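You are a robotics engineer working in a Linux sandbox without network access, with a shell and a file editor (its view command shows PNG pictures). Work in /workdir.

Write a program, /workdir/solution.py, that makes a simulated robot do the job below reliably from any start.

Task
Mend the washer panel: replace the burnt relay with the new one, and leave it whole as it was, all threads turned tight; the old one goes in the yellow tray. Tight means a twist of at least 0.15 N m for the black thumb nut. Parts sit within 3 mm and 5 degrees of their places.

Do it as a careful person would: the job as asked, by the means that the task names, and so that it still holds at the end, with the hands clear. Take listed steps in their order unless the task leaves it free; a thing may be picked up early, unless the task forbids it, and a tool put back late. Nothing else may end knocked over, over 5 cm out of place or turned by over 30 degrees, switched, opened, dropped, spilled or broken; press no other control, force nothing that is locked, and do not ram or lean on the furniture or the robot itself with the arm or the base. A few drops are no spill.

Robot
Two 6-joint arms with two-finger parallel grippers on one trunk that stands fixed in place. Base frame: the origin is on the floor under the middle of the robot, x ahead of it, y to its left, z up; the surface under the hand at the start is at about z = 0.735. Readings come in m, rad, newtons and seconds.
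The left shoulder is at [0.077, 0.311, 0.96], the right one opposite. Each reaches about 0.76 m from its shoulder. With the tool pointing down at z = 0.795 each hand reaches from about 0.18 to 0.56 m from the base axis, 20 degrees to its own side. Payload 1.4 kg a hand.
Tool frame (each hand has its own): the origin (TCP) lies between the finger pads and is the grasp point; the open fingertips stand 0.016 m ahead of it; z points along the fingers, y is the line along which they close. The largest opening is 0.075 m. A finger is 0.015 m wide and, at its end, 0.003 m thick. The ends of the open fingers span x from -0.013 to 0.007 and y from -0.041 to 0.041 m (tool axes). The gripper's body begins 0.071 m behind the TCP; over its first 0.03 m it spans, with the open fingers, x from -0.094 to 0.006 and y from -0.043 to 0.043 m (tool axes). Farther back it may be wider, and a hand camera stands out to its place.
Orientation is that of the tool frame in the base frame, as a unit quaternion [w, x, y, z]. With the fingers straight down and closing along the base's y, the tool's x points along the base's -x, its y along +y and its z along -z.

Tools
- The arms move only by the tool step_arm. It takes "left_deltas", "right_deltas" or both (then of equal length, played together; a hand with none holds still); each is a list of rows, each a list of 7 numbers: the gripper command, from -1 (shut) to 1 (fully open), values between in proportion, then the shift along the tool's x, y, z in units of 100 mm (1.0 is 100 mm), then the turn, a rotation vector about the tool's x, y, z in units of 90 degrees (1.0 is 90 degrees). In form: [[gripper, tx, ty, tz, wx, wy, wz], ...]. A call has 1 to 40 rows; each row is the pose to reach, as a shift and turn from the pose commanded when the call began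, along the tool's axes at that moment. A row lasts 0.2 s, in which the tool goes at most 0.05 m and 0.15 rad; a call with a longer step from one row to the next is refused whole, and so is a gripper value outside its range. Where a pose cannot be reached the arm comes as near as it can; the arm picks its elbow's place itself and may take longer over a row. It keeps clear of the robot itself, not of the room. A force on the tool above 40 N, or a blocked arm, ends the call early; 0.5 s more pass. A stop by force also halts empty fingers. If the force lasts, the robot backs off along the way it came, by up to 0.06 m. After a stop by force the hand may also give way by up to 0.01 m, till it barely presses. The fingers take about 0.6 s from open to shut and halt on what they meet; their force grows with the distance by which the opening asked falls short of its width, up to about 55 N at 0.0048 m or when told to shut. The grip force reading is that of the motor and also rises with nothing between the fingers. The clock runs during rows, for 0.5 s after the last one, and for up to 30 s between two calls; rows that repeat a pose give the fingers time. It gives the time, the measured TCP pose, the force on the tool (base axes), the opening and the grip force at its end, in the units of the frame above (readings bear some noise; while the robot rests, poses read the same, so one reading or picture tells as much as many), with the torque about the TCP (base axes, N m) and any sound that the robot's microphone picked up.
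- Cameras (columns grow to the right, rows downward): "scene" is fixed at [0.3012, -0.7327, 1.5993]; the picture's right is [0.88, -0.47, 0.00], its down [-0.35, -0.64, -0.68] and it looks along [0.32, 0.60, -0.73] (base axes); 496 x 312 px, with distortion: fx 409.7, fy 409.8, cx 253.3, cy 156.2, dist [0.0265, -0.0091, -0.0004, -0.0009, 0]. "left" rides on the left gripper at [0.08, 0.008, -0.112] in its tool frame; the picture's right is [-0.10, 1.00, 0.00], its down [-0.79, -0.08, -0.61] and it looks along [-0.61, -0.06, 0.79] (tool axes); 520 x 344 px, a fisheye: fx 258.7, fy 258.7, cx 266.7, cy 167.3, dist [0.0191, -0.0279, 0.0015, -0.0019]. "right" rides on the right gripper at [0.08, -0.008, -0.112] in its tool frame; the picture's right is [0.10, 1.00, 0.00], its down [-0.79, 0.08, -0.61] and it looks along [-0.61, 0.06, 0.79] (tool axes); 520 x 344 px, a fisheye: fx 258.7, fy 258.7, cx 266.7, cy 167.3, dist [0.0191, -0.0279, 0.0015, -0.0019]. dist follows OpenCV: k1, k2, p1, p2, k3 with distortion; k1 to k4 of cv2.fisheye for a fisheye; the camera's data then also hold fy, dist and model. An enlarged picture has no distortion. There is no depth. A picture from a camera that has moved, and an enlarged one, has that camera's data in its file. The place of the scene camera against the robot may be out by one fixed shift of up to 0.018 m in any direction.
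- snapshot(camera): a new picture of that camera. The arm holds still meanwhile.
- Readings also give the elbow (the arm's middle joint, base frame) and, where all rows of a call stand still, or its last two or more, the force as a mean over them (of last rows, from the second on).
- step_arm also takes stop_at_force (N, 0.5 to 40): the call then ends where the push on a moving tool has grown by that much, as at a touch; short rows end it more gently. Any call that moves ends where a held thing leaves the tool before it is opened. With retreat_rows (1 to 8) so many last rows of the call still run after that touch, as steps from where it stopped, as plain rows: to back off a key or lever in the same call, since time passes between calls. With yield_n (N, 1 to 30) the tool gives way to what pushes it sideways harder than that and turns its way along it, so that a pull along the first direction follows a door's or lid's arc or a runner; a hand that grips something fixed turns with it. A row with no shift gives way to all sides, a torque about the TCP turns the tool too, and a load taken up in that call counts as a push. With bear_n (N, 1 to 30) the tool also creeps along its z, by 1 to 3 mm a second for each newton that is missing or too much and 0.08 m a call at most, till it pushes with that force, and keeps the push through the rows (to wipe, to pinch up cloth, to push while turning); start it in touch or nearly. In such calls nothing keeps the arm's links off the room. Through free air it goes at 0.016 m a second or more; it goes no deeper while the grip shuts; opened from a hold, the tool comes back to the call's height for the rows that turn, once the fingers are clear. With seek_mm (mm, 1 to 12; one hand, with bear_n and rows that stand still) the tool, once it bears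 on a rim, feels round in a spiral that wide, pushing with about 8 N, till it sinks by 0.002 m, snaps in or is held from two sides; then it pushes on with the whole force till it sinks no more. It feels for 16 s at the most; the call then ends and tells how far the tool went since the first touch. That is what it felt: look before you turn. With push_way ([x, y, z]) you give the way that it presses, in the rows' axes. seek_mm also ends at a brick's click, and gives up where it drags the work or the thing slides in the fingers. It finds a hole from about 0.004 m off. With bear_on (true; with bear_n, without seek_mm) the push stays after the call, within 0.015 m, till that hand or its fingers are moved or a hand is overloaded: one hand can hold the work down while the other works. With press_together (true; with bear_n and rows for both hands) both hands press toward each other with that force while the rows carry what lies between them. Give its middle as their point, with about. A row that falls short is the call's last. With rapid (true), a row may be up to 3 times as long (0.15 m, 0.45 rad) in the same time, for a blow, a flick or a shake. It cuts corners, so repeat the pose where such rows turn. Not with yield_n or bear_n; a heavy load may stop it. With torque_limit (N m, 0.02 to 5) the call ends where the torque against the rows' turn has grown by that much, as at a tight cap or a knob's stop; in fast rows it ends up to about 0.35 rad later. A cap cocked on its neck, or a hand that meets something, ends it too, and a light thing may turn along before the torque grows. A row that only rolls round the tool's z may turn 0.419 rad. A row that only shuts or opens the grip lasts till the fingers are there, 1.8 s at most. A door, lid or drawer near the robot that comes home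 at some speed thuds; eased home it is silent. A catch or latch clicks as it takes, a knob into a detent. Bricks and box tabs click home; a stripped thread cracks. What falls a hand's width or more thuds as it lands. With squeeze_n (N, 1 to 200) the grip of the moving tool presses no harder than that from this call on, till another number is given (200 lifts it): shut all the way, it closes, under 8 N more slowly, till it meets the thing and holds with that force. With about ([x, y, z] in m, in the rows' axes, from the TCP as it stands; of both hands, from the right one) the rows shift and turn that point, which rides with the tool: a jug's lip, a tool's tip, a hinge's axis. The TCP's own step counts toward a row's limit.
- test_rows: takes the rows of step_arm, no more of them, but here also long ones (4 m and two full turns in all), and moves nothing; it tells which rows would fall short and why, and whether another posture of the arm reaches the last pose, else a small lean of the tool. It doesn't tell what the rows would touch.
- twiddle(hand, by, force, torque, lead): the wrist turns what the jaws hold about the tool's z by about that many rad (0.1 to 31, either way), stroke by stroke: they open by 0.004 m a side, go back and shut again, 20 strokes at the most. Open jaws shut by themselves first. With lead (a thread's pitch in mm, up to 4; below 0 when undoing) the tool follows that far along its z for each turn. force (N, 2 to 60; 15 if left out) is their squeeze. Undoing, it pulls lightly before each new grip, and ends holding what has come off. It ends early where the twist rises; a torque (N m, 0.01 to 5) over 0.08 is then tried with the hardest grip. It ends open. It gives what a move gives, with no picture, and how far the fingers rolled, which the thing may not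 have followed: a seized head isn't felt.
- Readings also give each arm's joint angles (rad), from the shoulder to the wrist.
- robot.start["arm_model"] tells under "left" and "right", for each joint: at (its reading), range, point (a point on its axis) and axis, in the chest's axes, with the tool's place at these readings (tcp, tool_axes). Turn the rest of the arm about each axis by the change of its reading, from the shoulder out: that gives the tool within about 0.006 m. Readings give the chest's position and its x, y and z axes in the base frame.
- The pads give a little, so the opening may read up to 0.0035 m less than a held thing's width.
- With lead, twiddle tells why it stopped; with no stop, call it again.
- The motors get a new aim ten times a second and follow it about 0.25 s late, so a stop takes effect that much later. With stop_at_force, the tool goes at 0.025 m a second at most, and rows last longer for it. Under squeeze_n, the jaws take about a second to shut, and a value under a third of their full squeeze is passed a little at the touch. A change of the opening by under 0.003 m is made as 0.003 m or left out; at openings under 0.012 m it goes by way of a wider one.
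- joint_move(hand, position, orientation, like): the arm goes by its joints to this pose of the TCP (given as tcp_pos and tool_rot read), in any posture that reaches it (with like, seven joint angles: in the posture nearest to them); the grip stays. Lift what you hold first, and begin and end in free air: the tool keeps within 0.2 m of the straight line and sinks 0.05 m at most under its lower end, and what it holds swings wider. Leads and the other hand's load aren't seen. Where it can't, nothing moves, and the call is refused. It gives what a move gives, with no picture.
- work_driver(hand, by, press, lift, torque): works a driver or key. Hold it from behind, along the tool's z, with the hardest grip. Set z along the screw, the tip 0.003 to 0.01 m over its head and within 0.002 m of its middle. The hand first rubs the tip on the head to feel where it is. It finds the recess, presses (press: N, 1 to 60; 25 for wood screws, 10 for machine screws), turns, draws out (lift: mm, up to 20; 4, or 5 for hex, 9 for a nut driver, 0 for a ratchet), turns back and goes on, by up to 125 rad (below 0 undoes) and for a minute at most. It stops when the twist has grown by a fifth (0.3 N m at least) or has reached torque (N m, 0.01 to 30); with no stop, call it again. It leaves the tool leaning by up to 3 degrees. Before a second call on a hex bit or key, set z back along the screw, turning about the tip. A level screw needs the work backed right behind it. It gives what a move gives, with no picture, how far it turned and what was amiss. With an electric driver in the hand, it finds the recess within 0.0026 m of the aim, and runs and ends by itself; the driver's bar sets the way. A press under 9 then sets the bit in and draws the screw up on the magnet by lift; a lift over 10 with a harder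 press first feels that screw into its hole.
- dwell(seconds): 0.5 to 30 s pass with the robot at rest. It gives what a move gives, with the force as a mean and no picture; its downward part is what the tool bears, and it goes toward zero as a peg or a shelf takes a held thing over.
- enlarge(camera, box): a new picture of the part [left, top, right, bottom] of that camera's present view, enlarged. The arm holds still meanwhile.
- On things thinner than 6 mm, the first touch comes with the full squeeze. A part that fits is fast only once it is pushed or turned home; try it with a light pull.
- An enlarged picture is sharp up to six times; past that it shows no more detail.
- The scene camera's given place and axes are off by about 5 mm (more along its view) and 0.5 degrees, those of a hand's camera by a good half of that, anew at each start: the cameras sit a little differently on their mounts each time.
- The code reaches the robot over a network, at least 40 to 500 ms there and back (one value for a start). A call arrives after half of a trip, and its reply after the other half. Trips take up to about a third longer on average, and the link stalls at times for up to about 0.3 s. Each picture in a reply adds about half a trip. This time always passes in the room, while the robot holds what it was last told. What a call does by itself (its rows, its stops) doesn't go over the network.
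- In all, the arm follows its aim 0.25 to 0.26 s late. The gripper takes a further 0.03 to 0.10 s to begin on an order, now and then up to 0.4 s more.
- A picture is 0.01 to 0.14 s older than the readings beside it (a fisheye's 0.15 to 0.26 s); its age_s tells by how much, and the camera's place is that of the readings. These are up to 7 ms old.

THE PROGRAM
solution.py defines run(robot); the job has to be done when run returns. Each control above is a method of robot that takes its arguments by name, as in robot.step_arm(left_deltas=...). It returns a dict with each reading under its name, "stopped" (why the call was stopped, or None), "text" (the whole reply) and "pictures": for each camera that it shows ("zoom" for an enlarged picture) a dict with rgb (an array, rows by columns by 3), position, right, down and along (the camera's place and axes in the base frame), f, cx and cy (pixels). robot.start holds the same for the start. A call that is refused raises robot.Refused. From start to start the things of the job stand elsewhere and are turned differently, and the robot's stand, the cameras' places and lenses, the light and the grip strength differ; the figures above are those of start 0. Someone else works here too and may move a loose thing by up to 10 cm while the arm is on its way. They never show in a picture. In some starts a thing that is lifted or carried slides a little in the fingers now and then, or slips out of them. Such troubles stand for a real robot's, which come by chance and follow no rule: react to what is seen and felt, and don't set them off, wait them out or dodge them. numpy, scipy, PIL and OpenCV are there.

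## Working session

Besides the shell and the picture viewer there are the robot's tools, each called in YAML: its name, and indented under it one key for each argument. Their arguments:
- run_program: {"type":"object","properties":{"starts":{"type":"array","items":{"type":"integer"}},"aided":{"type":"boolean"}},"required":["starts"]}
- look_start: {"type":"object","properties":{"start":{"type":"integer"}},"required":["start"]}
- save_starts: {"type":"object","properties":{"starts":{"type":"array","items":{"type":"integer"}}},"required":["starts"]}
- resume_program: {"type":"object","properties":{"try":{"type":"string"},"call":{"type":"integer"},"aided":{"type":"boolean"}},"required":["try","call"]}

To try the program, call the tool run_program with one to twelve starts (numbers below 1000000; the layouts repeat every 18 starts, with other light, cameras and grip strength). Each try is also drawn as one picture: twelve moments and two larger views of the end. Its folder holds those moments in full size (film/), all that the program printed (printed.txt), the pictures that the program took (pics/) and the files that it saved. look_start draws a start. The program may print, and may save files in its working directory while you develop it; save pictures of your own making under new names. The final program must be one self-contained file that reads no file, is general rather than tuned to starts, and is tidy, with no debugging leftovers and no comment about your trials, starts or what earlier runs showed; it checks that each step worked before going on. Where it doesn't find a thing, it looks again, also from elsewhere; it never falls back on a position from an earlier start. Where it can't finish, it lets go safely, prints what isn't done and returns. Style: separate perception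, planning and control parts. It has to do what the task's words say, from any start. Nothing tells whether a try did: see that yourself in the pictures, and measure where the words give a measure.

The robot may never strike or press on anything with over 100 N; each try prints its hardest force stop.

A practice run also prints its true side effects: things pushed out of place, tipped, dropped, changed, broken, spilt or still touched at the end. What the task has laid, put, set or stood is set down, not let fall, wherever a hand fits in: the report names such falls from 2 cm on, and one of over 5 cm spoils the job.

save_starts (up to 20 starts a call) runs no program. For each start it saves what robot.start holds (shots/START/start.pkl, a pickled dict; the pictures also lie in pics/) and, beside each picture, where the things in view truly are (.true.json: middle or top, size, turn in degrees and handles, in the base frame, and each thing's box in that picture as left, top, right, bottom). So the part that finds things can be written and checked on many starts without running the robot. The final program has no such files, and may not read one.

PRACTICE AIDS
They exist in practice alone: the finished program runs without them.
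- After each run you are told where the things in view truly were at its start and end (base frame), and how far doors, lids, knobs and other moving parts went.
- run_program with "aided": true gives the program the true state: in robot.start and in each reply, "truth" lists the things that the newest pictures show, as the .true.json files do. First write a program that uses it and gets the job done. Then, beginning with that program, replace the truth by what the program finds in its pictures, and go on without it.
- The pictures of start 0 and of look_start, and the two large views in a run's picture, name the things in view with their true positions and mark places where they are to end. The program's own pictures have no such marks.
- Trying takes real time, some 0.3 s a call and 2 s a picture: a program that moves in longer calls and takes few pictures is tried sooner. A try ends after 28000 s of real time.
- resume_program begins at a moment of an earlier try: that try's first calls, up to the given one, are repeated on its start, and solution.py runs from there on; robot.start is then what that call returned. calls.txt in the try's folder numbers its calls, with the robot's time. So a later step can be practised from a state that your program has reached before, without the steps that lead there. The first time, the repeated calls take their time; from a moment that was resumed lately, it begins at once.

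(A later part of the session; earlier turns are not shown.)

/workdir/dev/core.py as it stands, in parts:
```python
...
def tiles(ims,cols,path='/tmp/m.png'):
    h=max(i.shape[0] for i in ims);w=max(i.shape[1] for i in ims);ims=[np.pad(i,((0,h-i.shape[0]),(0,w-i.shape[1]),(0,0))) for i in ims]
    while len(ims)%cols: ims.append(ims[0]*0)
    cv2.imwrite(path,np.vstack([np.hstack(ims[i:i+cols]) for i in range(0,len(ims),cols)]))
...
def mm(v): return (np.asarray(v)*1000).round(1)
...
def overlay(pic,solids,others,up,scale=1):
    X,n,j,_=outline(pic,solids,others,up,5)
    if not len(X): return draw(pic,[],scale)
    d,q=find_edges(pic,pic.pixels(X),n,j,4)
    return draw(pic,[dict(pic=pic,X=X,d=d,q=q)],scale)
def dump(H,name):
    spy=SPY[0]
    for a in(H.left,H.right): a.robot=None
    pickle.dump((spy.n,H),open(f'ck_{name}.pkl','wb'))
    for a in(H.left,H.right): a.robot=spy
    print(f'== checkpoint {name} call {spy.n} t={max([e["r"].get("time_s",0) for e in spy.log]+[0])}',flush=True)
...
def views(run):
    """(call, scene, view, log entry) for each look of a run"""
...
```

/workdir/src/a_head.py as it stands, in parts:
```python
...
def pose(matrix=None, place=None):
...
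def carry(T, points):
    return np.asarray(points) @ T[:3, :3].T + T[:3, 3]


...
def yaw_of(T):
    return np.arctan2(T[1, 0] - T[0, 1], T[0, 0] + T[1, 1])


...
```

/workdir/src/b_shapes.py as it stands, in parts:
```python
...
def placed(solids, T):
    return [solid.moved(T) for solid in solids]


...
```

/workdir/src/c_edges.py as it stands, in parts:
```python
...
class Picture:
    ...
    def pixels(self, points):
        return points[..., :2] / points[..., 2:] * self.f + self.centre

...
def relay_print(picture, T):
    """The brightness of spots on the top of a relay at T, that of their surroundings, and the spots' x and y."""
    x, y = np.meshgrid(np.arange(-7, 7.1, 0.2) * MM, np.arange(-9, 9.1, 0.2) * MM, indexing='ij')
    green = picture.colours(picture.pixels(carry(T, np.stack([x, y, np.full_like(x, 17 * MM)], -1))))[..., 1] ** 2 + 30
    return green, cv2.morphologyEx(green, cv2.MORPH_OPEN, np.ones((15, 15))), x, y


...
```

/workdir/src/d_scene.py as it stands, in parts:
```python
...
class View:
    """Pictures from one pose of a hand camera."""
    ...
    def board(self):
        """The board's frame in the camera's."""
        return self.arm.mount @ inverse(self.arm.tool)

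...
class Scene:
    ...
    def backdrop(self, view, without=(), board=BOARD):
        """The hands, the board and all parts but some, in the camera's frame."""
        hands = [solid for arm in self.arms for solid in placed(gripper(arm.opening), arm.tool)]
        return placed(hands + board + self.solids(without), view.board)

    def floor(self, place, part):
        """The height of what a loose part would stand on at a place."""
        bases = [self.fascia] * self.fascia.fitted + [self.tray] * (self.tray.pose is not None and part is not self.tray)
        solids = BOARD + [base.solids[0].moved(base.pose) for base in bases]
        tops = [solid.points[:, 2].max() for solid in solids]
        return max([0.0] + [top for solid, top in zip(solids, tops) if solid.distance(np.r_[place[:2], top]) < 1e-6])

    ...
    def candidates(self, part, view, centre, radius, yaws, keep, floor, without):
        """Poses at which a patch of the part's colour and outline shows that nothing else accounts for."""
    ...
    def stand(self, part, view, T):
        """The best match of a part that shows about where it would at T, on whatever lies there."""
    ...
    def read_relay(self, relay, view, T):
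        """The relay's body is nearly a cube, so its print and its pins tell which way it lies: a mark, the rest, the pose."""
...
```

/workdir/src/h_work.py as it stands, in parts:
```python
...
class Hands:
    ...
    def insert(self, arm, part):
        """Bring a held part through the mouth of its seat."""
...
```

```bash
cd /workdir; cat src/b_shapes.py; grep -n "def lettering_upright" -A40 src/c_edges.py; grep -n "def relay_marks" -A32 src/c_edges.py; cat dev/core.py dev/job.py
```

```text
# ======================================================================================
# Shapes of the kit and the gripper (mm)
# ======================================================================================

class Solid:
    """A convex lump of one colour. The edges of a dull one are not matched; a shiny one's may have any colour."""

    def __init__(self, corners, colour, dull=False, shiny=False):
        self.points = np.array(corners, float) * MM
        self.colour = np.array(colour, float)
        self.dull, self.shiny = dull, shiny
        hull = ConvexHull(self.points)
        planes, face = np.unique(np.round(hull.equations, 7) + 0.0, axis=0, return_inverse=True)
        self.normals, self.offsets = planes[:, :3], planes[:, 3]
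        self.edges = np.array([
            [*np.delete(triangle, k), face[i], face[j]]
            for i, triangle in enumerate(hull.simplices)
            for k, j in enumerate(hull.neighbors[i])
            if i < j and self.normals[face[i]] @ self.normals[face[j]] < 0.9999])
        self.crease = (self.normals[self.edges[:, 2]] * self.normals[self.edges[:, 3]]).sum(1) < 0.8

    def moved(self, T):
        other = copy.copy(self)
        other.points = carry(T, self.points)
        other.normals = self.normals @ T[:3, :3].T
        other.offsets = self.offsets - other.normals @ T[:3, 3]
        return other

    def distance(self, points):
        """A lower bound of each point's distance; below zero inside."""
        return (points @ self.normals.T + self.offsets).max(-1)

    def frame(self):
        """Points along the edges."""
        a, b = self.points[self.edges[:, 0]], self.points[self.edges[:, 1]]
        return np.vstack([a + (b - a) * s for s in np.linspace(0, 1, 9)])


def placed(solids, T):
    return [solid.moved(T) for solid in solids]


def resting(solids, turn):
    """The pose in which solids, so turned, touch the ground with the first one's middle over the origin."""
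    middle = turn @ solids[0].points.mean(0)
    return pose(turn, [-middle[0], -middle[1], -min((solid.points @ turn[2]).min() for solid in solids)])


def box(xs, ys, zs, colour, **more):
    return Solid([(x, y, z) for x in xs for y in ys for z in zs], colour, **more)


def drum(x, y, rings, colour, sides=32, **more):
    angles = np.arange(sides) * 2 * np.pi / sides
    return Solid([(x + r * np.cos(a), y + r * np.sin(a), z) for r, z in rings for a in angles], colour, **more)


def tray_wall(half_length, outside, side):
    """Corners of a wall with rounded ends: along it, across it and up."""
    return np.array([(end * (half_length - inset - a), side * (outside - inset - b), z) for end in (-1, 1)
                     for z, inset in ((0, 0.7), (21, 0)) for a, b in ((4.6, 0), (1.4, 1.4), (3.1, 2.6))])


MAT = (125, 132, 150)
BLACK = (35, 35, 38)
BROWN = (150, 108, 72)
STEEL = (190, 193, 198)
YELLOW = (225, 190, 40)
BUTTONS = (40, 25, 10, -5, -20, -35)
STUD_Y, SHAFT_Y, SOCKET_Y = 122, -66, 82

BOARD = [box((-80, 80), (-335, 335), (0, 8), (130, 95, 60), dull=True),
         box((-79, 79), (-334, 334), (8, 9), (140, 175, 215)),
         box((-25, 25), (200, 260), (9, 15), (235, 175, 200)),
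         box((-76, -60), (175, 285), (9, 9.2), (225, 225, 220)),
         *[box((-20, 20), (136 * s, 150 * s), (9, 17), BROWN) for s in (-1, 1)],
         *[box((30 * r, 42 * r), (90 * s, 130 * s), (9, 17), BROWN) for r in (-1, 1) for s in (-1, 1)]]
HOUSING = [box((-28.8, 28.8), (-135, 135), (9, 11), BLACK),
           *[box((26.3 * s, 28.8 * s), (-135, 135), (9, 21), BLACK) for s in (-1, 1)],
           *[box((-28.8, 28.8), (132.5 * s, 135 * s), (9, 21), BLACK) for s in (-1, 1)],
           box((-22.6, 22.6), (-115.1, 115.1), (15.4, 17), (15, 135, 75)),
           box((-20.55, 20.55), (-113, 113), (17, 17.1), (200, 198, 192)),
           box((-10.9, 10.9), (SOCKET_Y - 13.4, SOCKET_Y + 13.4), (17, 24.4), (190, 182, 132)),
           box((-2, 17.8), (-21.5, 5.4), (17, 38.7), (52, 50, 50)),
           *[box((-19.5, -10.5), (y - 4.5, y + 4.5), (17, 21.9), BLACK) for y in BUTTONS],
           *[drum(-15, y, [(2.05, 20), (2.05, 39.5)], BLACK, sides=8) for y in BUTTONS],
           *[drum(0, y, [(6.3, 11), (6.3, 40)], BLACK, sides=16) for y in (STUD_Y, -STUD_Y)],
           *[drum(0, y, [(3, 40), (3, 56), (2, 57)], (140, 142, 146), sides=16) for y in (STUD_Y, -STUD_Y, SHAFT_Y)],
           *[drum(x, y, [(3.5, 17), (3.5, top)], BLACK, sides=8, dull=True)
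             for x, y, top in ((9, 34, 28), (9, 19, 31), (12, -88, 29))],
           box((-7, 7), (SHAFT_Y - 7, SHAFT_Y + 7), (17, 24), STEEL, dull=True),
           drum(0, SHAFT_Y, [(4.5, 24), (4.5, 40)], STEEL, sides=8, dull=True),
           box((7, 20), (-109, -101), (17, 26), (130, 35, 40), dull=True),
           box((-16, -1), (-109, -101), (17, 26), (30, 70, 170), dull=True)]
FASCIA = [box((-29, 29), (-135, 135), (0, 24), (235, 237, 238)),
          box((-4, 20), (-25, 9), (24, 24.2), (45, 42, 45)),
          *[drum(-15, y, [(4.5, 24), (4.5, 24.5)], (125, 155, 200)) for y in BUTTONS[:-1]],
          drum(-15, BUTTONS[-1], [(4.5, 24), (4.5, 24.5)], (205, 55, 50))]
HOOD = [box((-13.9, 13.9), (-16.45, 16.45), (0, 23), (240, 165, 35))]
RELAY_PINS = [box((3.1 * r, 4.7 * r), (6.4 * s, 8 * s), (0, 2.2), STEEL, dull=True) for r in (-1, 1) for s in (-1, 1)]
NEW_RELAY = [box((-7.8, 7.8), (-10.3, 10.3), (2.2, 17), (95, 56, 56)), *RELAY_PINS]
OLD_RELAY = [box((-7.8, 7.8), (-10.3, 10.3), (2.2, 17), (48, 38, 40)), *RELAY_PINS]
STANDING = np.eye(4)
RELAY_RESTS = [STANDING] + [resting(NEW_RELAY, rotation([0, tip * DEG, 0]) @ rotation(UP * roll * DEG))
                            for tip, roll in ((90, 0), (90, 90), (180, 0))]      # on its pins, two sides and its top
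NUT = [drum(0, 0, [(12.4, 5), (12.4, 13), (10.5, 14)], BLACK), drum(0, 0, [(8, 0), (8, 5)], BLACK)]
KNOB = [drum(0, 0, [(16, 0), (16, 16.5), (14.5, 18)], (135, 136, 141), shiny=True)]
TRAY = [box((-38, 38), (-48, 48), (0, 3), YELLOW, dull=True),
        *[Solid(tray_wall(40.3, 50.5, s), YELLOW) for s in (-1, 1)],
        *[Solid(tray_wall(50.5, 40.3, s)[:, [1, 0, 2]], YELLOW) for s in (-1, 1)]]

FULL_OPENING = 0.075
FINGER_TIP = [(6.1, 0, 15.7), (6.1, 2, 15.7), (6.5, 0, 14.7), (6.5, 2.7, 14.7), (-5.5, 0, 16), (-5.5, 2, 16),
              (6, 0.3, -9), (4.7, 7.9, -9), (-29.7, 0.8, -9), (-29.7, 5, -9)]
FINGER_ROOT = [(6, 0.3, -9), (4.7, 7.9, -9), (-29.7, 0.8, -9), (-29.7, 5, -9),
               (6, 3, -52), (6, 30, -52), (-72, 3, -52), (-72, 20, -52)]
FINGERS = {side: [Solid([(x, side * y, z) for x, y, z in corners], BLACK, dull=dull)
                  for corners, dull in ((FINGER_TIP, False), (FINGER_ROOT, True))] for side in (-1, 1)}
PALM = box((-94, 10), (-75, 75), (-110, -50), BLACK, dull=True)
WRIST = box((-76, 0), (-36, 36), (-260, -110), BLACK, dull=True)
FINGER_BALLS = [(0, 2, 2, 7), (-12, 3, -4, 7), (-2, 4, -14, 9), (-22, 4, -14, 8), (-4, 7, -32, 12), (-26, 6, -32, 12),
                (-46, 6, -34, 11), (-8, 11, -56, 16), (-36, 11, -56, 16), (-64, 10, -56, 16), (-90, 8, -58, 13)]
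BODY_BALLS = [*[(x, y, -78, 16) for x in (-6, -44, -84) for y in (-30, 30)], (-88, 0, -96, 16),
              (-44, 0, -100, 31), (-44, 0, -132, 32), (80, 0, -115, 24), (45, 0, -120, 10), (10, 0, -120, 10)]
JUTTING_BALLS = np.array([(80, 0, -115, 24), (-88, 36, -78, 12), (-88, -36, -78, 12)]) * MM      # lowest in a steep lean


def gripper(opening):
    """The gripper's solids in the tool's frame."""
    return [PALM, WRIST] + [solid.moved(pose(None, [0, side * opening / 2, 0]))
                            for side, solids in FINGERS.items() for solid in solids]


269:def lettering_upright(picture, T):
270-    """Whether the relay's bold line of print lies toward its own x."""
271-    green, ground, x, _ = relay_print(picture, T)
272-    return (np.maximum(green - 1.3 * ground, 0) * np.sign(x)).sum() > 0
273-
274-
275-def relay_marks(picture, T, others):
276-    """How far the print and the pins speak for a relay at T (above 0) or against it. What is hidden says nothing."""
277-    green, ground, x, y = relay_print(picture, T)
278-    ink = (green > 1.5 * ground)[(np.abs(x) < 6 * MM) & (np.abs(y) < 4.5 * MM)].mean()
279-    top = carry(T, UP * 17 * MM)
280-    facing = np.clip(5 * (-T[:3, 2] @ top / np.linalg.norm(top) - 0.15), 0, 1)
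281-    pins = np.array([pin.points.mean(0) - UP * 0.6 * MM for pin in RELAY_PINS])
282-    spots = pins[:, None] + np.array(list(itertools.product((-0.4, 0, 0.4), (-0.5, 0, 0.5), (-0.3, 0.3)))) * MM
283-    left, middle, right = (picture.colours(picture.pixels(carry(T, spots + [0, aside * MM, 0]))).mean(-1) + 5
284-                           for aside in (-2.2, 0, 2.2))
285-    contrast = np.log(middle / np.maximum(left, right)).max(1)
286-    pins = carry(T, pins)
287-    shown = cast(placed(NEW_RELAY[:1], T) + others, pins / pins[:, 2:])[0] > pins[:, 2]
288-    return facing * (min(ink / 0.2, 1) - 0.5) + np.mean(shown * (np.clip(contrast / 0.3, 0, 1) - 0.5))
275:def relay_marks(picture, T, others):
276-    """How far the print and the pins speak for a relay at T (above 0) or against it. What is hidden says nothing."""
277-    green, ground, x, y = relay_print(picture, T)
278-    ink = (green > 1.5 * ground)[(np.abs(x) < 6 * MM) & (np.abs(y) < 4.5 * MM)].mean()
279-    top = carry(T, UP * 17 * MM)
280-    facing = np.clip(5 * (-T[:3, 2] @ top / np.linalg.norm(top) - 0.15), 0, 1)
281-    pins = np.array([pin.points.mean(0) - UP * 0.6 * MM for pin in RELAY_PINS])
282-    spots = pins[:, None] + np.array(list(itertools.product((-0.4, 0, 0.4), (-0.5, 0, 0.5), (-0.3, 0.3)))) * MM
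283-    left, middle, right = (picture.colours(picture.pixels(carry(T, spots + [0, aside * MM, 0]))).mean(-1) + 5
284-                           for aside in (-2.2, 0, 2.2))
285-    contrast = np.log(middle / np.maximum(left, right)).max(1)
286-    pins = carry(T, pins)
287-    shown = cast(placed(NEW_RELAY[:1], T) + others, pins / pins[:, 2:])[0] > pins[:, 2]
288-    return facing * (min(ink / 0.2, 1) - 0.5) + np.mean(shown * (np.clip(contrast / 0.3, 0, 1) - 0.5))
import glob,pickle,time,sys,os
for _f in sorted(glob.glob('/workdir/src/[a-z]_*.py')):
    exec(compile(open(_f).read(),_f,'exec'))
np.set_printoptions(precision=4,suppress=True,linewidth=170)
class Spy:
    """counts calls and logs replies"""
    def __init__(s,robot,n=0): s._r=robot;s.start=robot.start;s.Refused=robot.Refused;s.n=n;s.log=[];s.arms={}
    def __getattr__(s,k):
        f=getattr(s._r,k)
        def g(**kw):
            r=f(**kw);s.n+=1
            ex={a:b for a,b in r.items() if not (a.startswith(('left_','right_','chest')) or a in('text','pictures','time_s','stopped','truth') or a=='stops so far' or a.startswith('stopped in') or 'joints allow' in a or 'times; it has' in a)}
            if ex or r['stopped']: print(f'   [{s.n}] {k}:',r['stopped'],ex)
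            e=dict(n=s.n,kind=k,kw=kw,r={a:b for a,b in r.items() if a!='text'})
            if k=='enlarge' and kw['camera'] in s.arms:
                a=s.arms[kw['camera']];e.update(q=a.q,qc=a.command,opening=a.opening,mount=a.mount,tool=a.tool if a.calibration else None)
            s.log.append(e)
            return r
        return g
def checkpoint(spy,name,state):
    rs=[(a,a.robot,a.reply) for a in spy.arms.values()]
    for a,_,_ in rs: a.robot=None;a.reply=None
    pickle.dump((spy.n,spy.arms,state),open(f'ck_{name}.pkl','wb'))
    for a,r,p in rs: a.robot=r;a.reply=p
    print(f'== checkpoint {name} at call {spy.n}')
def restore(robot,path):
    n,arms,state=pickle.load(open(path,'rb'))
    spy=Spy(robot,n);spy.arms=arms
    for a in arms.values(): a.robot=spy
    return spy,arms,state
def save(spy): pickle.dump(spy.log,open('log.pkl','wb'))
def truth(robot,name): return [t for t in robot.start['truth'] if t['name']==name]
def tool_at(place,yaw,lean,point=(0,0,0.016)):
    R=rotation(UP*yaw)@rotation([0,-lean,0])@np.diag([-1.,1,-1])
    return pose(R,np.array(place)-R@point)
def draw(pic,infos,scale=2):
    im=cv2.resize(pic.rgb[...,::-1].astype(np.uint8),None,fx=scale,fy=scale,interpolation=cv2.INTER_CUBIC)
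    for o in infos:
        if o['pic'] is not pic: continue
        for uv,d,q in zip(pic.pixels(o['X']),o['d'],o['q']):
            c=(0,255,0) if q>0 and abs(d)<1.3 else (0,0,255) if q>0 else (255,0,255)
            cv2.circle(im,tuple(int(round(((a+.5)*scale-.5)*16)) for a in uv),int(8*scale+4),c,-1,cv2.LINE_AA,4)
    return im
def render(pic,solids,up):
    u,v=np.meshgrid(np.arange(pic.size[0]),np.arange(pic.size[1]))
    _,w,n=cast(solids,pic.rays(np.c_[u.ravel(),v.ravel()]))
    return shade(solids,w,n,up).reshape(*u.shape,3)[...,::-1].astype(np.uint8)
def ortho(pic,board,z,xr,yr,ppm=4,grid=10):
    ys=np.arange(yr[1],yr[0],-1/ppm);xs=np.arange(xr[1],xr[0],-1/ppm)
    Y,X=np.meshgrid(ys,xs)
    uv=pic.pixels(carry(board,np.stack([X,Y,np.full_like(X,z)],-1)/1000)).astype(np.float32)
    im=cv2.remap(np.ascontiguousarray(pic.rgb[...,::-1]).astype(np.uint8),uv[...,0],uv[...,1],cv2.INTER_CUBIC)
    if grid:
        ov=im.copy()
        gy=range(int(np.ceil(yr[0]/grid))*grid,int(yr[1])+1,grid);gx=range(int(np.ceil(xr[0]/grid))*grid,int(xr[1])+1,grid)
        for y in gy: c=int(round((yr[1]-y)*ppm));cv2.line(ov,(c,0),(c,im.shape[0]),(255,0,255),1)
        for x in gx: c=int(round((xr[1]-x)*ppm));cv2.line(ov,(0,c),(im.shape[1],c),(255,0,255),1)
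        im=cv2.addWeighted(im,0.7,ov,0.3,0)
        for y in gy: cv2.putText(im,str(y),(int(round((yr[1]-y)*ppm))+1,10),0,0.35,(0,255,255),1)
        for x in gx: cv2.putText(im,str(x),(0,int(round((xr[1]-x)*ppm))-1),0,0.35,(0,255,255),1)
    return im
def tiles(ims,cols,path='/tmp/m.png'):
    h=max(i.shape[0] for i in ims);w=max(i.shape[1] for i in ims);ims=[np.pad(i,((0,h-i.shape[0]),(0,w-i.shape[1]),(0,0))) for i in ims]
    while len(ims)%cols: ims.append(ims[0]*0)
    cv2.imwrite(path,np.vstack([np.hstack(ims[i:i+cols]) for i in range(0,len(ims),cols)]))
def radial(arm,p):
    d=np.array(p)-carry(arm.calibration.base,arm.chain.points[0]);return np.arctan2(d[1],d[0])
def mm(v): return (np.asarray(v)*1000).round(1)
def tr(reply,name,base):
    return [(mm(carry(base,t['centre'])).tolist(),t['yaw'],t.get('tilt')) for t in reply['truth'] if t['name']==name]
def about(T,c,angle,rise=0):
    return upright(np.array(c)+UP*rise,angle)@pose(None,-np.array(c))@T
def put_down(a,T,push=3):
    a.glide(shifted(T,[0,0,0.004]));q0=a.joints_for(T)
    a.play([a.lead([q0])[0]+a.bearing(q0,-UP*push*s,TIP) for s in(0.3,0.6,1,1)]+[q0])
def survey(sc,a,poses,aim,half=50):
    for T in poses:
        a.swing(a.joints_for(T));sc.look(a,halves=(150,));a.picture(carry(a.mount@inverse(a.tool),aim),half)
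# ---------------- instrumentation
import functools
VERB=[1]
def _wrap(cls,name,post):
    f=getattr(cls,name);static=isinstance(cls.__dict__[name],staticmethod)
    def g(*a,**k):
        st=post(None,a,k,True)
        r=f(*a,**k);post((r,st),a,k,False);return r
    setattr(cls,name,staticmethod(g) if static else g)
SPY=[None]
def _adopt(r,a,k,pre):
    sc,v,m=a
    if pre: return v.arm.tool
    print(f'  [{SPY[0].n if SPY[0] else 0}] look {v.arm.side[0]} n={m.count} s={m.share:.2f}',mm(gap(v.arm.tool,r[1])) if r[0] else 'LOST',mm(m.slides) if r[0] and np.abs(m.slides*np.tile([1,1,.12],len(m.slides)//3)).max()>.0011 else '')
_wrap(Scene,'adopt',_adopt)
def _refit(r,a,k,pre):
    sc,p,v=a[:3]
    if pre: return p.where()
    m=LASTM[0]
    print(f'     refit {p.name} n={m.count} s={m.share:.2f}',mm(gap(p.where(),r[1])),'at',mm(p.where()[:3,3]))
LASTM=[None]
def _measure(r,a,k,pre):
    if not pre:
        LASTM[0]=r[0]
_wrap(Scene,'measure',_measure);_wrap(Scene,'refit',_refit)
TN={'fascia':'white fascia','knob':'programme knob','left nut':'black thumb nut','right nut':'black thumb nut','hood':'amber splash hood','burnt relay':'burnt relay','new relay':'new relay','tray':'yellow tray','housing':'control panel housing'}
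def true_pose(name,near=None):
    for e in SPY[0].log[::-1]:
        T=e['r'].get('truth')
        if T:
            b=[t for t in T if t['name']=='panel kit board'];c=[t for t in T if t['name']==TN[name]]
            if b and c:
                B=inverse(upright([*b[0]['centre'][:2],0.735],(b[0]['yaw']+90)*DEG))
                L=[(mm(carry(B,t['centre'])-UP*t['size'][2]/2).round().tolist(),wrap(t['yaw']+90,360),t.get('tilt')) for t in c]
                return min(L,key=lambda l:np.linalg.norm(np.array(l[0])-mm(near))) if near is not None else L
            return None
def _spot(r,a,k,pre):
    if not pre:
        p=a[1];print(f'     spot {p.name}',r[0],(mm(p.pose[:3,3]),round(yaw_of(p.pose)/DEG),*(() if p.standing else ('LYING',))) if r[0] else '','true',true_pose(p.name,a[3]) if SPY[0] else '')
_wrap(Scene,'spot',_spot)
def _mount(r,a,k,pre):
    if pre: return a[0].mount
    print('  mount',a[0].side,r[0],mm(gap(inverse(r[1])@a[0].mount,np.eye(4))))
_wrap(Scene,'mount_camera',_mount)
def _trim(r,a,k,pre):
    if pre: return SPY[0].n,carry(a[1],a[2])-carry(a[0].tool,a[2])
    if SPY[0].n>r[1][0]: print('     trim',r[0],SPY[0].n-r[1][0],mm(r[1][1]),'->',mm(carry(a[1],a[2])-carry(a[0].tool,a[2])),mm(gap(a[1],a[0].tool)[3:]).round())
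_wrap(Arm,'trim',_trim)
TRACE=[0];HH=[None]
def _play(r,a,k,pre):
    if not pre and TRACE[0]:
        arm=a[0];print(f'      [{SPY[0].n}] {arm.side[0]} F',arm.force,'lag',mm(arm.command-arm.q).round(),'o',arm.opening,*[(mm(p.where()[:3,3]).tolist(),true_pose(p.name,p.where()[:3,3])) for p in HH[0].scene.parts if p.hand is arm])
_wrap(Arm,'play',_play)
def traced(cls,name):
    def post(r,a,k,pre): TRACE[0]+=1 if pre else -1
    _wrap(cls,name,post)
def overlay(pic,solids,others,up,scale=1):
    X,n,j,_=outline(pic,solids,others,up,5)
    if not len(X): return draw(pic,[],scale)
    d,q=find_edges(pic,pic.pixels(X),n,j,4)
    return draw(pic,[dict(pic=pic,X=X,d=d,q=q)],scale)
def dump(H,name):
    spy=SPY[0]
    for a in(H.left,H.right): a.robot=None
    pickle.dump((spy.n,H),open(f'ck_{name}.pkl','wb'))
    for a in(H.left,H.right): a.robot=spy
    print(f'== checkpoint {name} call {spy.n} t={max([e["r"].get("time_s",0) for e in spy.log]+[0])}',flush=True)
def attach(robot,H,n):
    spy=SPY[0]=Spy(robot,n);HH[0]=H
    for a in(H.left,H.right): a.robot=spy;spy.arms[a.side]=a
    return spy
def load(robot,path):
    n,H=pickle.load(open('/workdir/runs/'+path,'rb'));attach(robot,H,n);return H
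def _look(r,a,k,pre):
    if not pre and SPY[0]:
        sc,arm=a[0],a[1]
        SPY[0].log[-1]['scene']=dict(n=len(r[0].pictures),aim=a[2],tools={x.side:(x.tool,x.opening,x.mount) for x in sc.arms},parts={p.name:(p.pose,p.hand.side if p.hand else None,p.fitted) for p in sc.parts},rest=sc.new_relay.rest)
_wrap(Scene,'look',_look)
class Still:
    def __init__(s,side,tool,opening,mount): s.side,s.tool,s.opening,s.mount=side,tool,opening,mount
def views(run):
    """(call, scene, view, log entry) for each look of a run"""
    L=pickle.load(open(f'/workdir/runs/{run}/log.pkl','rb'));out={}
    for i,e in enumerate(L):
        if 'scene' in e:
            d=e['scene'];arms={k:Still(k,*v) for k,v in d['tools'].items()};sc=Scene(list(arms.values()))
            for p in sc.parts: p.pose,h,p.fitted=d['parts'][p.name];p.hand=arms.get(h)
            sc.new_relay.lay(d.get('rest',STANDING))
            e['after']=[Picture(x['r']['pictures']['zoom']) for x in itertools.takewhile(lambda x:x['kind']=='enlarge',L[i+1:])]
            out[e['n']]=sc,View(arms[e['kw']['camera']],[Picture(x['r']['pictures']['zoom']) for x in L[i+1-d['n']:i+1]]),e
    return out
def respot(run,n,name,radius=0.03,show=None):
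    """replay spot() on a logged look, with the logged close-ups"""
    V=views(run) if isinstance(run,str) else run
    sc,v,e=V[n];part=[p for p in sc.parts if p.name==name][0];centre=e['scene']['aim']
    floor,gains=sc.floor(centre,part),white_balance(v.pictures[0],sc.backdrop(v),v.up)
    yaws=(0 if part.pose is None else yaw_of(part.pose))+np.arange(-90,90,5)*DEG*(part.period>0)
    out=[]
    for T in sc.candidates(part,v,centre,radius+part.size[1],np.unique(yaws),3,floor,[part]):
        aim=carry(v.board@T,UP*part.size[2]/2)
        pics=[p for p in e['after'] if np.linalg.norm(p.pixels(aim)-260)<120]
        close=View(v.arm,pics[:1] or v.pictures[:1]);m=sc.stand(part,close,T)
        print(n,name,'cand',mm(T[:3,3]),round(yaw_of(T)/DEG),'closeup' if pics else 'wide','->',mm(m.pose[:3,3]),round(yaw_of(m.pose)/DEG),m.count,round(m.share,2),sc.colour_fits(part,close,m.pose,gains),gains.round(2))
        out.append(overlay(close.pictures[0],placed(part.solids,close.board@m.pose),sc.backdrop(close,[part]),v.up))
    return [v.pictures[0].rgb[...,::-1].astype(np.uint8)]+out

def tilt_of(T): return np.arccos(np.clip(T[2,2],-1,1))
from core import *
import core,traceback
def _off(r,a,k,pre):
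    if not pre: print('     offset',a[1].name,None if r[0] is None else mm(r[0]),f's={LASTM[0].share:.2f}',true_pose(a[1].name,a[1].pose[:3,3]))
core._wrap(Scene,'offset',_off)
def _say(name):
    def post(r,a,k,pre):
        if not pre:
            p=[x for x in a if isinstance(x,Part)];arm=[x for x in a if isinstance(x,Arm)]
            print(f' [{SPY[0].n}] {name}',p[0].name if p else '',r[0] if isinstance(r[0],(bool,np.bool_)) else '',*(['o',arm[0].opening] if arm else []),*(['F',arm[0].force] if name=='press' else []),*([mm(p[0].where()[:3,3]),true_pose(p[0].name,p[0].where()[:3,3])] if p and p[0].pose is not None else []),flush=True)
    core._wrap(Hands,name,post)
for n in('close','pull','lift_out','let_go','lower','push_home','tighten','press','spin'): _say(n)
def succeeds(self,action,*arguments):
    try: action(*arguments)
    except (Trouble,self.robot.Refused) as t:
        print(f'!!! [{SPY[0].n}] Trouble: {t} in',[f.name for f in traceback.extract_tb(t.__traceback__) if f.name!='g'][1:],flush=True)
        TROUBLES.append(t);dump(self.hands,f't{len(TROUBLES)}');save(SPY[0])
        if len(TROUBLES)>=LIMIT[0]: raise SystemExit
        return False
    return True
TROUBLES=[];LIMIT=[7]
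Job.succeeds=succeeds
def drive(robot,ck=None,first=0,last=99,pre=None):
    job=Job.__new__(Job);real=sys.stdout;sys.stdout=open('dev.txt','w');end='CRASH';i=-1
    if ck: H=load(robot,ck)
    else:
        spy=Spy(robot);H=Hands(spy);attach(robot,H,0)
    job.robot=robot;job.hands=H;job.scene,job.left,job.right=H.scene,H.left,H.right
    try:
        if pre: pre(job)
        for i,(name,*step) in list(enumerate(job.steps()))[first:last+1]:
            print('######',i,name,flush=True)
            if not job.attempt(*step): end='FAILED';break
            dump(H,str(i+1))
        else: end='DONE'
    except SystemExit: end='GAVE UP'
    finally:
        save(SPY[0]);print(end);sys.stdout.close();sys.stdout=real;print(end,'step',i,[str(t) for t in TROUBLES])
```

```bash
cd /workdir; sed -n 255,275p src/c_edges.py; cat solution.py; cat /tmp/cue.py; cat runs/041_start138/dev.txt
```

```text
def peaks(score, keep):
    """The cells of the highest peaks; one near the middle counts for more."""
    cells, radius = np.argwhere((score == maximum_filter(score, 11)) & (score > 0.06)), len(score) / 2
    worth = score[tuple(cells.T)] / (1 + ((cells / radius - 1) ** 2).sum(1))
    return [tuple(cells[k]) for k in np.argsort(-worth)[:keep]]


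def relay_print(picture, T):
    """The brightness of spots on the top of a relay at T, that of their surroundings, and the spots' x and y."""
    x, y = np.meshgrid(np.arange(-7, 7.1, 0.2) * MM, np.arange(-9, 9.1, 0.2) * MM, indexing='ij')
    green = picture.colours(picture.pixels(carry(T, np.stack([x, y, np.full_like(x, 17 * MM)], -1))))[..., 1] ** 2 + 30
    return green, cv2.morphologyEx(green, cv2.MORPH_OPEN, np.ones((15, 15))), x, y


def lettering_upright(picture, T):
    """Whether the relay's bold line of print lies toward its own x."""
    green, ground, x, _ = relay_print(picture, T)
    return (np.maximum(green - 1.3 * ground, 0) * np.sign(x)).sum() > 0


def relay_marks(picture, T, others):
import sys;sys.path.insert(0,'/workdir/dev')
from job import *
def probe(job):
    job.survey();p=job.scene.new_relay
    def go():
        job.stand_up(p)
        g=job.hands.reach_for(job.left,p,lambda:[job.scene.seat(p)],[0.0],LEANS)
        if g is None: g=job.hands.reach_for(job.left,p,lambda:job.parking(p,np.array([0,25,-25,50,-50])*DEG),None,LEANS)
        print('grip',g is not None)
    job.succeeds(go)
def run(robot): drive(robot,first=99,pre=probe)
import sys;sys.path.insert(0,'/workdir/dev')
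from core import *
def lay(p,rest):
    p.rest=rest;p.solids=placed(NEW_RELAY,rest);p.size=np.ptp(np.vstack([s.points for s in p.solids]),axis=0)
def cues(pic,T,others):
    x,y=np.meshgrid(np.arange(-7,7.1,0.2)*MM,np.arange(-9,9.1,0.2)*MM,indexing='ij')
    P=carry(T,np.stack([x,y,np.full_like(x,0.017)],-1))
    g=pic.colours(pic.pixels(P))[...,1]**2
    r=(g+30)/(cv2.morphologyEx(g,cv2.MORPH_OPEN,np.ones((15,15)))+30)
    c=(abs(x)<6*MM)&(abs(y)<4.5*MM)
    facing=-T[:3,2]@P[35,45]/np.linalg.norm(P[35,45])
    pins=np.array([(3.9*a,7.2*b,0.5) for a in(-1,1) for b in(-1,1)])*MM
    X=carry(T,pins);shown=cast(placed(NEW_RELAY[:1],T)+others,pic.rays(pic.pixels(X)))[0]>X[:,2]
    jit=np.array([(a,b,c) for a in(-.4,0,.4) for b in(-.5,0,.5) for c in(-.3,0.3)])*MM
    def col(dy): return pic.colours(pic.pixels(carry(T,pins[:,None]+jit+[0,dy*MM,0]))).mean(-1)
    m=col(0);con=np.minimum(np.log((m+5)/(col(-2.2)+5)),np.log((m+5)/(col(2.2)+5))).max(1)
    return facing,(r[c]>1.5).mean(),np.percentile(r[c],88),con[shown]
def closeups(run):
    V=views(run)
    for n,(sc,v,e) in V.items():
        p=sc.new_relay
        if not e['after'] or p.hand or p.fitted: continue
        aim=e['scene']['aim']
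        if aim[1]<0.18 and (p.pose is None or np.linalg.norm(aim[:2]-p.pose[:2,3])>0.012): continue
        yield n,sc,v,e
for run in sys.argv[1:]:
  for n,sc,v,e in closeups(run):
    if n>400: continue
    p=sc.new_relay;centre=e['scene']['aim'];lay(p,STANDING)
    yaws=np.arange(-90,90,5)*DEG
    for T in sc.candidates(p,v,centre,0.15 if abs(centre[2]-.01)<1e-6 else 0.05,yaws,1,sc.floor(centre,p),[p]):
        aim=carry(v.board@T,UP*p.size[2]/2)
        pics=[q for q in e['after'] if np.linalg.norm(q.pixels(aim)-260)<120]
        if not pics: continue
        close=View(v.arm,pics[:1]);print(run,n,mm(T[:3,3]))
        for k,rest in enumerate(RELAY_RESTS):
            lay(p,rest);t0=time.time();m=sc.stand(p,close,T);t1=time.time()-t0
            for a in range(4):
                if a%2 and k!=2: continue
                m2=sc.measure(p,close,m.pose@upright([0,0,0],a*np.pi/2),[0.002,0.002,0.0005,0.002,0.002,0.05],(8,6,5))
                f,ink,pc,con=cues(pics[0],close.board@m2.pose@rest,sc.backdrop(close,[p]))
                if m2.share>0.45: print(f'   rest {k} yaw {yaw_of(m2.pose)/DEG:5.0f} n={m2.count} s={m2.share:.2f} facing {f:.2f} ink {ink:.2f} {pc:.2f}',con.round(2),f'{t1:.2f}s')
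  mount left True [-3.1  0.3  5.9  1.1 -0.  -4.3]
  [5] look l n=235 s=0.94 [  2.7 -22.9  -1.4  58.3  23.2  29.9] 
  mount right True [ 6.2 -0.6 -0.2  0.2 -0.  -2. ]
  [10] look r n=271 s=0.97 [  4.1   4.9  -0.4 -20.1  21.7   9.8] 
  [13] look r n=212 s=0.98 [-11.    2.6   1.    4.3   0.6  -1.1] 
     spot tray True (array([ -21.7, -219. ,    9. ]), -67) true ([-22.0, -219.0, 9.0], 113.0, 0)
  [18] look l n=342 s=0.97 [-3.2 -3.8  1.3  0.8 -0.4  0.3] 
     spot new relay True (array([-95.7, 244.5,  -0. ]), 164) true ([-95.0, 244.0, -0.0], 165.0, 0)
  [22] look l n=135 s=0.95 [ 0.7 -0.9 -0.8  0.3 -1.2  0.5] 
     spot new relay True (array([-94.9, 241. ,   0.2]), 74) true ([-95.0, 244.0, -0.0], 165.0, 0)
  [26] look l n=159 s=0.94 [-0.2 -0.6 -0.7 -0.   1.6 -1. ] 
     spot new relay True (array([-96.6, 244.4,   1.5]), 165) true ([-95.0, 244.0, -0.0], 165.0, 0)
  [30] look l n=144 s=0.97 [ 0.2  0.4 -0.3 -0.8 -0.6  1.6] 
     spot new relay True (array([-96.9, 244. ,   0.8]), 164) true ([-95.0, 244.0, -0.0], 165.0, 0)
     trim True 2 [ 2.5 -0.8  0.7] -> [-1.   0.3  0.1] [1. 8. 4.]
grip True
DONE
```

```bash
cd /workdir; cat > /tmp/lr.py <<'E'
import sys;sys.path.insert(0,'/workdir/dev')
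from core import *
ims=[]
for run in sys.argv[1:]:
  V=views(run)
  for n,(sc,v,e) in V.items():
    p=sc.new_relay
    if not e['after'] or p.hand or p.fitted or e['scene']['aim'][1]<0.15: continue
    centre=e['scene']['aim']
    yaws=np.arange(-90,90,5)*DEG
    for T in sc.candidates(p,v,centre,0.15 if abs(centre[2]-.01)<1e-6 else 0.05,yaws,1,sc.floor(centre,p),[p]):
        aim=carry(v.board@T,UP*p.size[2]/2)
        pics=[q for q in e['after'] if np.linalg.norm(q.pixels(aim)-260)<120]
        if not pics: continue
        close=View(v.arm,pics[:1]);m=sc.stand(p,close,T)
        w,rest,T2=sc.read_relay(p,close,m.pose)
        green,ground,x,_=relay_print(pics[0],close.board@T2)
        print(run,n,mm(m.pose[:3,3]),round(yaw_of(m.pose)/DEG),round(m.share,2),'->',round(w,2),rest is STANDING,mm(T2[:3,3]),round(yaw_of(T2)/DEG),(np.maximum(green-1.3*ground,0)*np.sign(x)).sum()/np.maximum(green-1.3*ground,0).sum())
        p.lay(rest)
        im=overlay(pics[0],placed(p.solids,close.board@T2),sc.backdrop(close,[p]),v.up)
        im=np.uint8(255*(im/255)**0.6)
        g=cv2.resize(np.uint8(np.clip(np.sqrt(green)*1.5,0,255))[::-1,::-1],None,fx=2,fy=2)
        im[:g.shape[0],:g.shape[1]]=g[...,None]
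        ims.append(im);p.lay(STANDING)
tiles(ims[:9],3)
E
python /tmp/lr.py 041_start134 041_start138 | head -20
```

```text
041_start134 18 [ -5.5 326.3   9.6] -34 0.87 -> 1.33 True [ -5.9 326.2  10.1] -34 0.17129923877851336
041_start134 22 [ -5.4 324.9   9.9] -35 0.72 -> 1.43 True [ -6.5 326.1  11.7] 145 0.08166662354505713
041_start134 26 [ -5.4 325.8   9.7] -35 0.94 -> 1.4 True [ -5.4 325.7   9.9] -35 0.16010460506925264
041_start134 30 [  1.1 318.9   0. ] -35 0.93 -> 1.43 True [ -6.5 326.5  11.4] 145 0.06940274963876675
041_start134 34 [ -5.3 325.9   9.7] -35 0.93 -> 1.38 True [ -5.4 325.7   9.9] -35 0.16257059675179092
041_start134 38 [ -5.2 325.4   9.6] -35 0.95 -> 1.42 True [ -5.4 325.6   9.8] 145 0.07802884080027593
041_start134 42 [ -5.3 325.9   9.9] -35 0.93 -> 1.37 True [ -5.5 325.7  10.2] -35 0.15812307337844986
041_start138 18 [-91.8 244.4  -0. ] -3 0.26 -> 1.0 True [-95.7 244.5  -0. ] 164 0.15827579038280493
041_start138 22 [-93.4 246.1   0. ] 75 0.48 -> 1.43 True [-96.6 244.2   1.4] 165 0.3266032116552006
041_start138 26 [-96.1 244.2   0.7] -15 0.97 -> 1.35 True [-97.1 244.5   1. ] 164 0.18339317581008074
041_start138 30 [-96.7 243.9   0.6] -16 0.89 -> 1.34 True [-96.9 244.    0.8] 164 0.26723549319833956
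```

View /tmp/m.png

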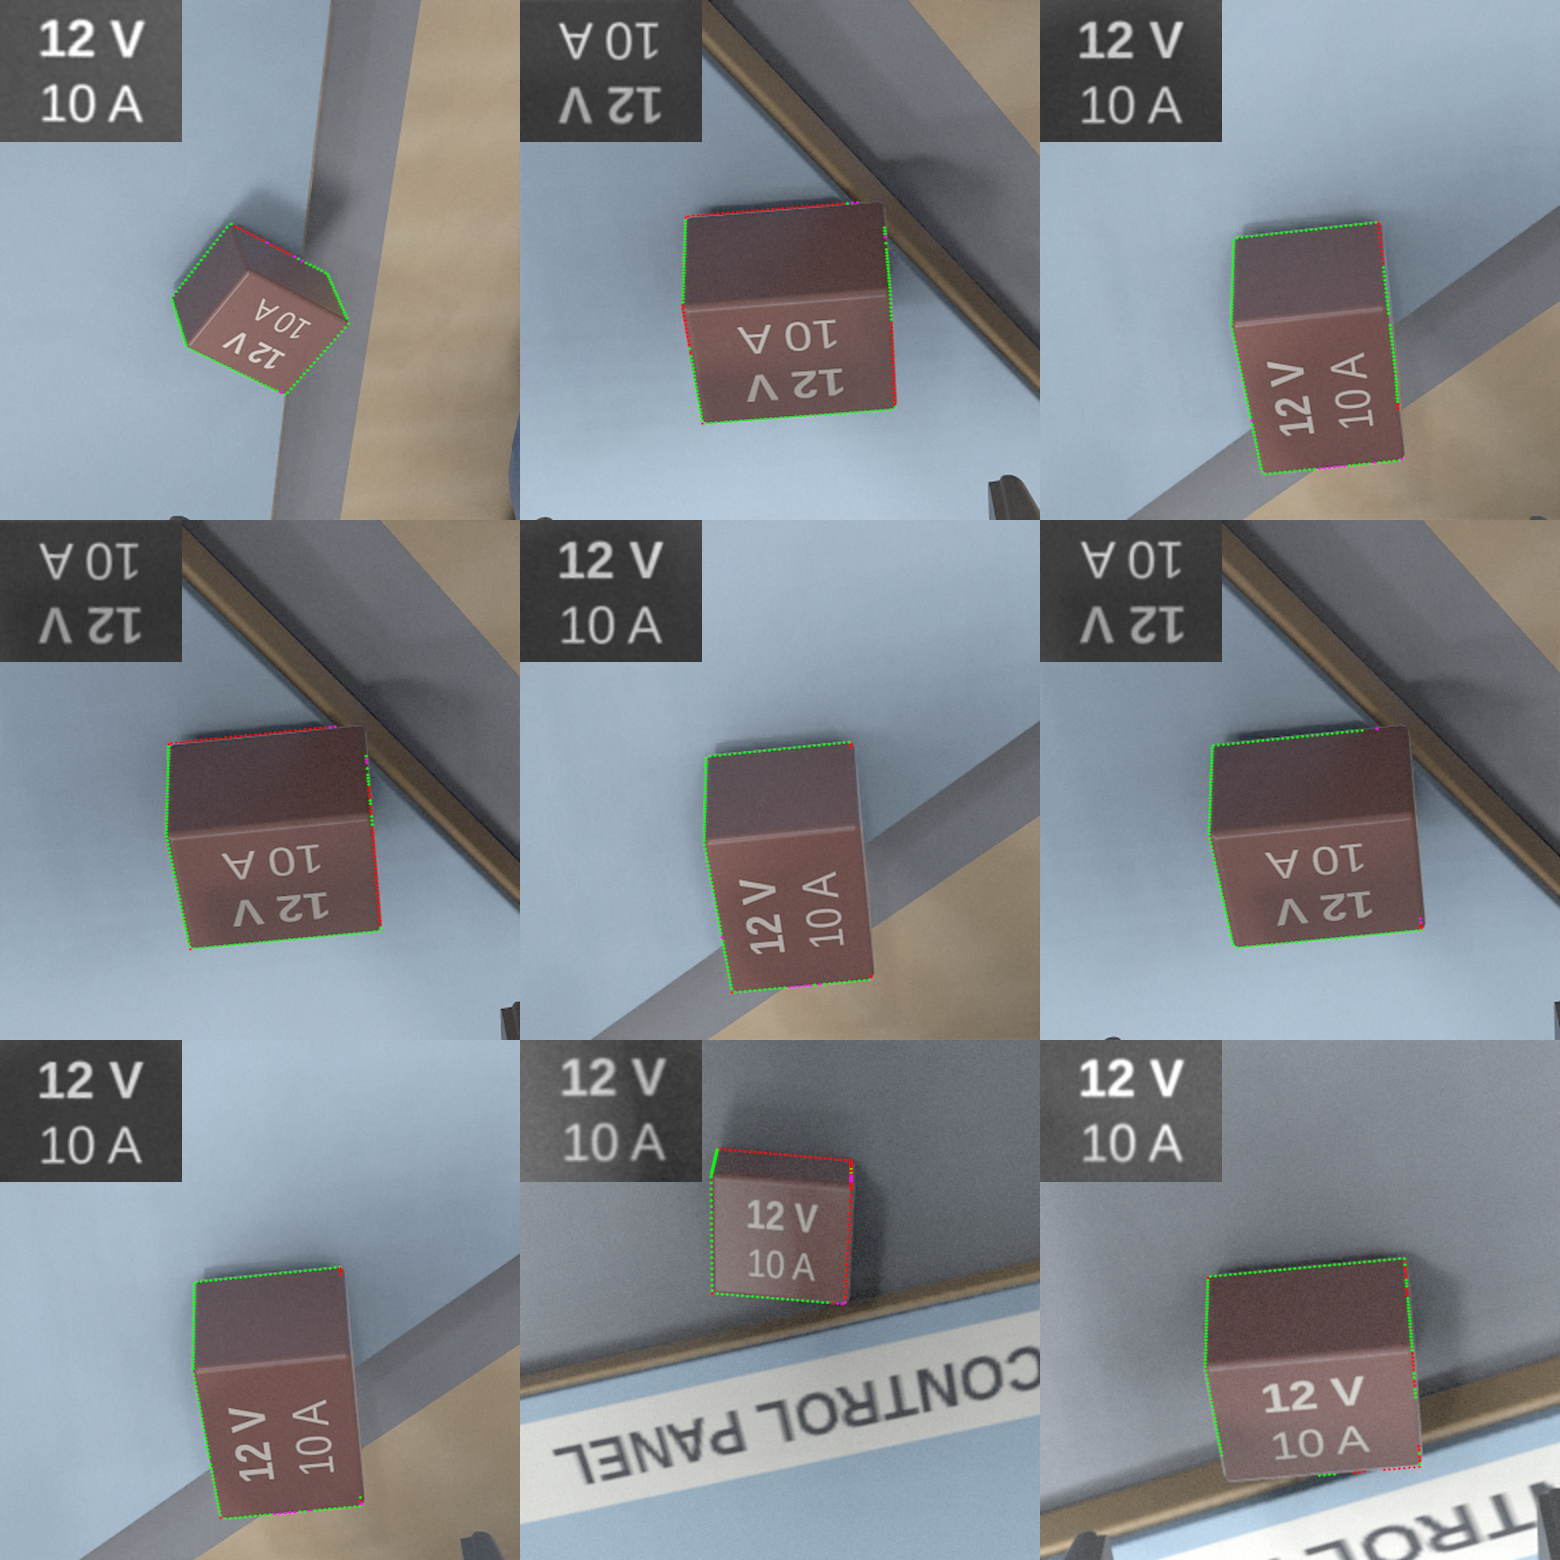

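```bash
cd /workdir; ls runs/*/log.pkl | wc -l; ls runs/*/log.pkl | sed 's/runs.//;s/.log.pkl//' | tr '\n' ' '; cat > /tmp/coll.py <<'E'
import sys;sys.path.insert(0,'/workdir/dev')
from core import *
out=[]
for path in sorted(glob.glob('runs/0[34]*/log.pkl')):
  run=path.split('/')[1]
  try: V=views(run)
  except Exception as x: print(run,'skip',repr(x));continue
  k=0
  for n,(sc,v,e) in V.items():
    p=sc.new_relay
    if not e['after'] or p.hand or p.fitted: continue
    centre=e['scene']['aim']
    if centre[1]<0.18 and (p.pose is None or np.linalg.norm(centre[:2]-p.pose[:2,3])>0.012): continue
    e2=dict(scene=e['scene'],after=e['after'],truth=e['r'].get('truth'))
    out.append((run,n,sc,v,e2));k+=1
  print(run,k)
pickle.dump(out,open('/tmp/relay_views.pkl','wb'))
E
python /tmp/coll.py | tr '\n' ';'; ls -la /tmp/relay_views.pkl
```

```text
63
005_start2 006_start9 007_start2 008_start9 009_start9 010_start9 011_start9 014_start9 015_start9 016_start9 017_start9 018_start9 019_start9 020_start9 021_start9 022_start9 023_start9 024_start9 025_start9 026_start9 027_start9 028_start9 029_start9 030_start9 031_start9 032_start9 033_start1 033_start12 033_start3 033_start5 034_start1 035_start1 036_start1 037_start18 037_start19 037_start20 037_start21 037_start22 037_start23 037_start24 037_start26 037_start28 037_start29 037_start31 037_start32 038_start108 038_start109 038_start110 038_start111 038_start112 038_start113 038_start114 038_start115 038_start118 038_start119 038_start121 038_start122 039_start11 039_start17 039_start47 039_start53 041_start134 041_start138 030_start9 0;031_start9 1;032_start9 1;033_start1 1;033_start12 3;033_start3 2;033_start5 2;034_start1 0;035_start1 0;036_start1 1;037_start18 3;037_start19 1;037_start20 2;037_start21 4;037_start22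 2;037_start23 1;037_start24 2;037_start26 2;037_start28 3;037_start29 2;037_start31 2;037_start32 1;038_start108 3;038_start109 2;038_start110 3;038_start111 3;038_start112 2;038_start113 2;038_start114 2;038_start115 4;038_start118 3;038_start119 55;038_start121 2;038_start122 2;039_start11 7;039_start17 3;039_start47 6;039_start53 4;041_start134 7;041_start138 4;-rw-r--r-- 1 agent agent 1368588812 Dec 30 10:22 /tmp/relay_views.pkl
```

```bash
cd /workdir; cp -r src /tmp/src_v1; df -h /tmp | tail -1; free -g | head -2; cat > /tmp/e1.py <<'E'
import sys;sys.path.insert(0,'/workdir/tools')
from ed import *
import inspect;print(inspect.getsource(sys.modules['ed']))
E
python /tmp/e1.py; sed -n 1,106p src/a_head.py
```

```text
/dev/vda        252G  8.2G   73G  11% /
               total        used        free      shared  buff/cache   available
Mem:               3           0           2           0           0           3
def sub(f,a,b):
    f='/workdir/src/'+f.split('/')[-1];s=open(f).read();assert s.count(a)==1,(f,a,s.count(a));open(f,'w').write(s.replace(a,b))
def between(f,a,b,new):
    f='/workdir/src/'+f.split('/')[-1];s=open(f).read();assert s.count(a)==1,(f,a,s.count(a));i=s.index(a);j=s.index(b,i+1) if b else len(s);open(f,'w').write(s[:i]+new+s[j:])

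"""Mend the washer panel: take it apart, swap the relay and put it together again.

Places are in the kit board's frame: the origin lies on the bench under the middle of the
panel, x points away from the robot, y to its left and z up. The hand cameras give each
hand's true pose in that frame by matching the edges of a shape model of the kit.
"""
import copy
import itertools

import cv2
import numpy as np
from scipy.ndimage import gaussian_filter1d, maximum_filter
from scipy.signal import fftconvolve
from scipy.spatial import ConvexHull
from scipy.spatial.transform import Rotation

MM = 0.001
DEG = np.pi / 180
UP = np.array([0.0, 0.0, 1.0])


class Trouble(Exception):
    """A step did not work."""


# ======================================================================================
# Geometry
# ======================================================================================

def rotation(vector):
    return Rotation.from_rotvec(vector).as_matrix()


def turn_of(matrix):
    return Rotation.from_matrix(matrix).as_rotvec()


def pose(matrix=None, place=None):
    T = np.eye(4)
    if matrix is not None:
        T[:3, :3] = matrix
    if place is not None:
        T[:3, 3] = place
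    return T


def inverse(T):
    return pose(T[:3, :3].T, -T[:3, :3].T @ T[:3, 3])


def carry(T, points):
    return np.asarray(points) @ T[:3, :3].T + T[:3, 3]


def twist(x):
    return pose(rotation(x[3:]), x[:3])


def upright(place, yaw=0.0):
    return pose(rotation(UP * yaw), place)


def shifted(T, by):
    return pose(T[:3, :3], T[:3, 3] + by)


def at_height(T, z):
    return shifted(T, UP * (z - T[2, 3]))


def nudged(T, x):
    """T moved by x[:3] and turned about its own origin by x[3:], both in the outer axes."""
    return pose(rotation(x[3:]) @ T[:3, :3], T[:3, 3] + x[:3])


def gap(target, T):
    """The nudge that takes T to the target."""
    return np.r_[target[:3, 3] - T[:3, 3], turn_of(target[:3, :3] @ T[:3, :3].T)]


def swivelled(T, centre, angle):
    """T turned about the upright line through a point."""
    return upright(centre, angle) @ pose(None, -np.array(centre)) @ T


def level(angle):
    return np.array([np.cos(angle), np.sin(angle), 0.0])


def yaw_of(T):
    return np.arctan2(T[1, 0] - T[0, 1], T[0, 0] + T[1, 1])


def wrap(angle, period=2 * np.pi):
    return (angle + period / 2) % period - period / 2


def skew(v):
    return np.array([[0, -v[2], v[1]], [v[2], 0, -v[0]], [-v[1], v[0], 0]])


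def squared(matrix):
    u, _, vt = np.linalg.svd(matrix)
    return u @ vt
```

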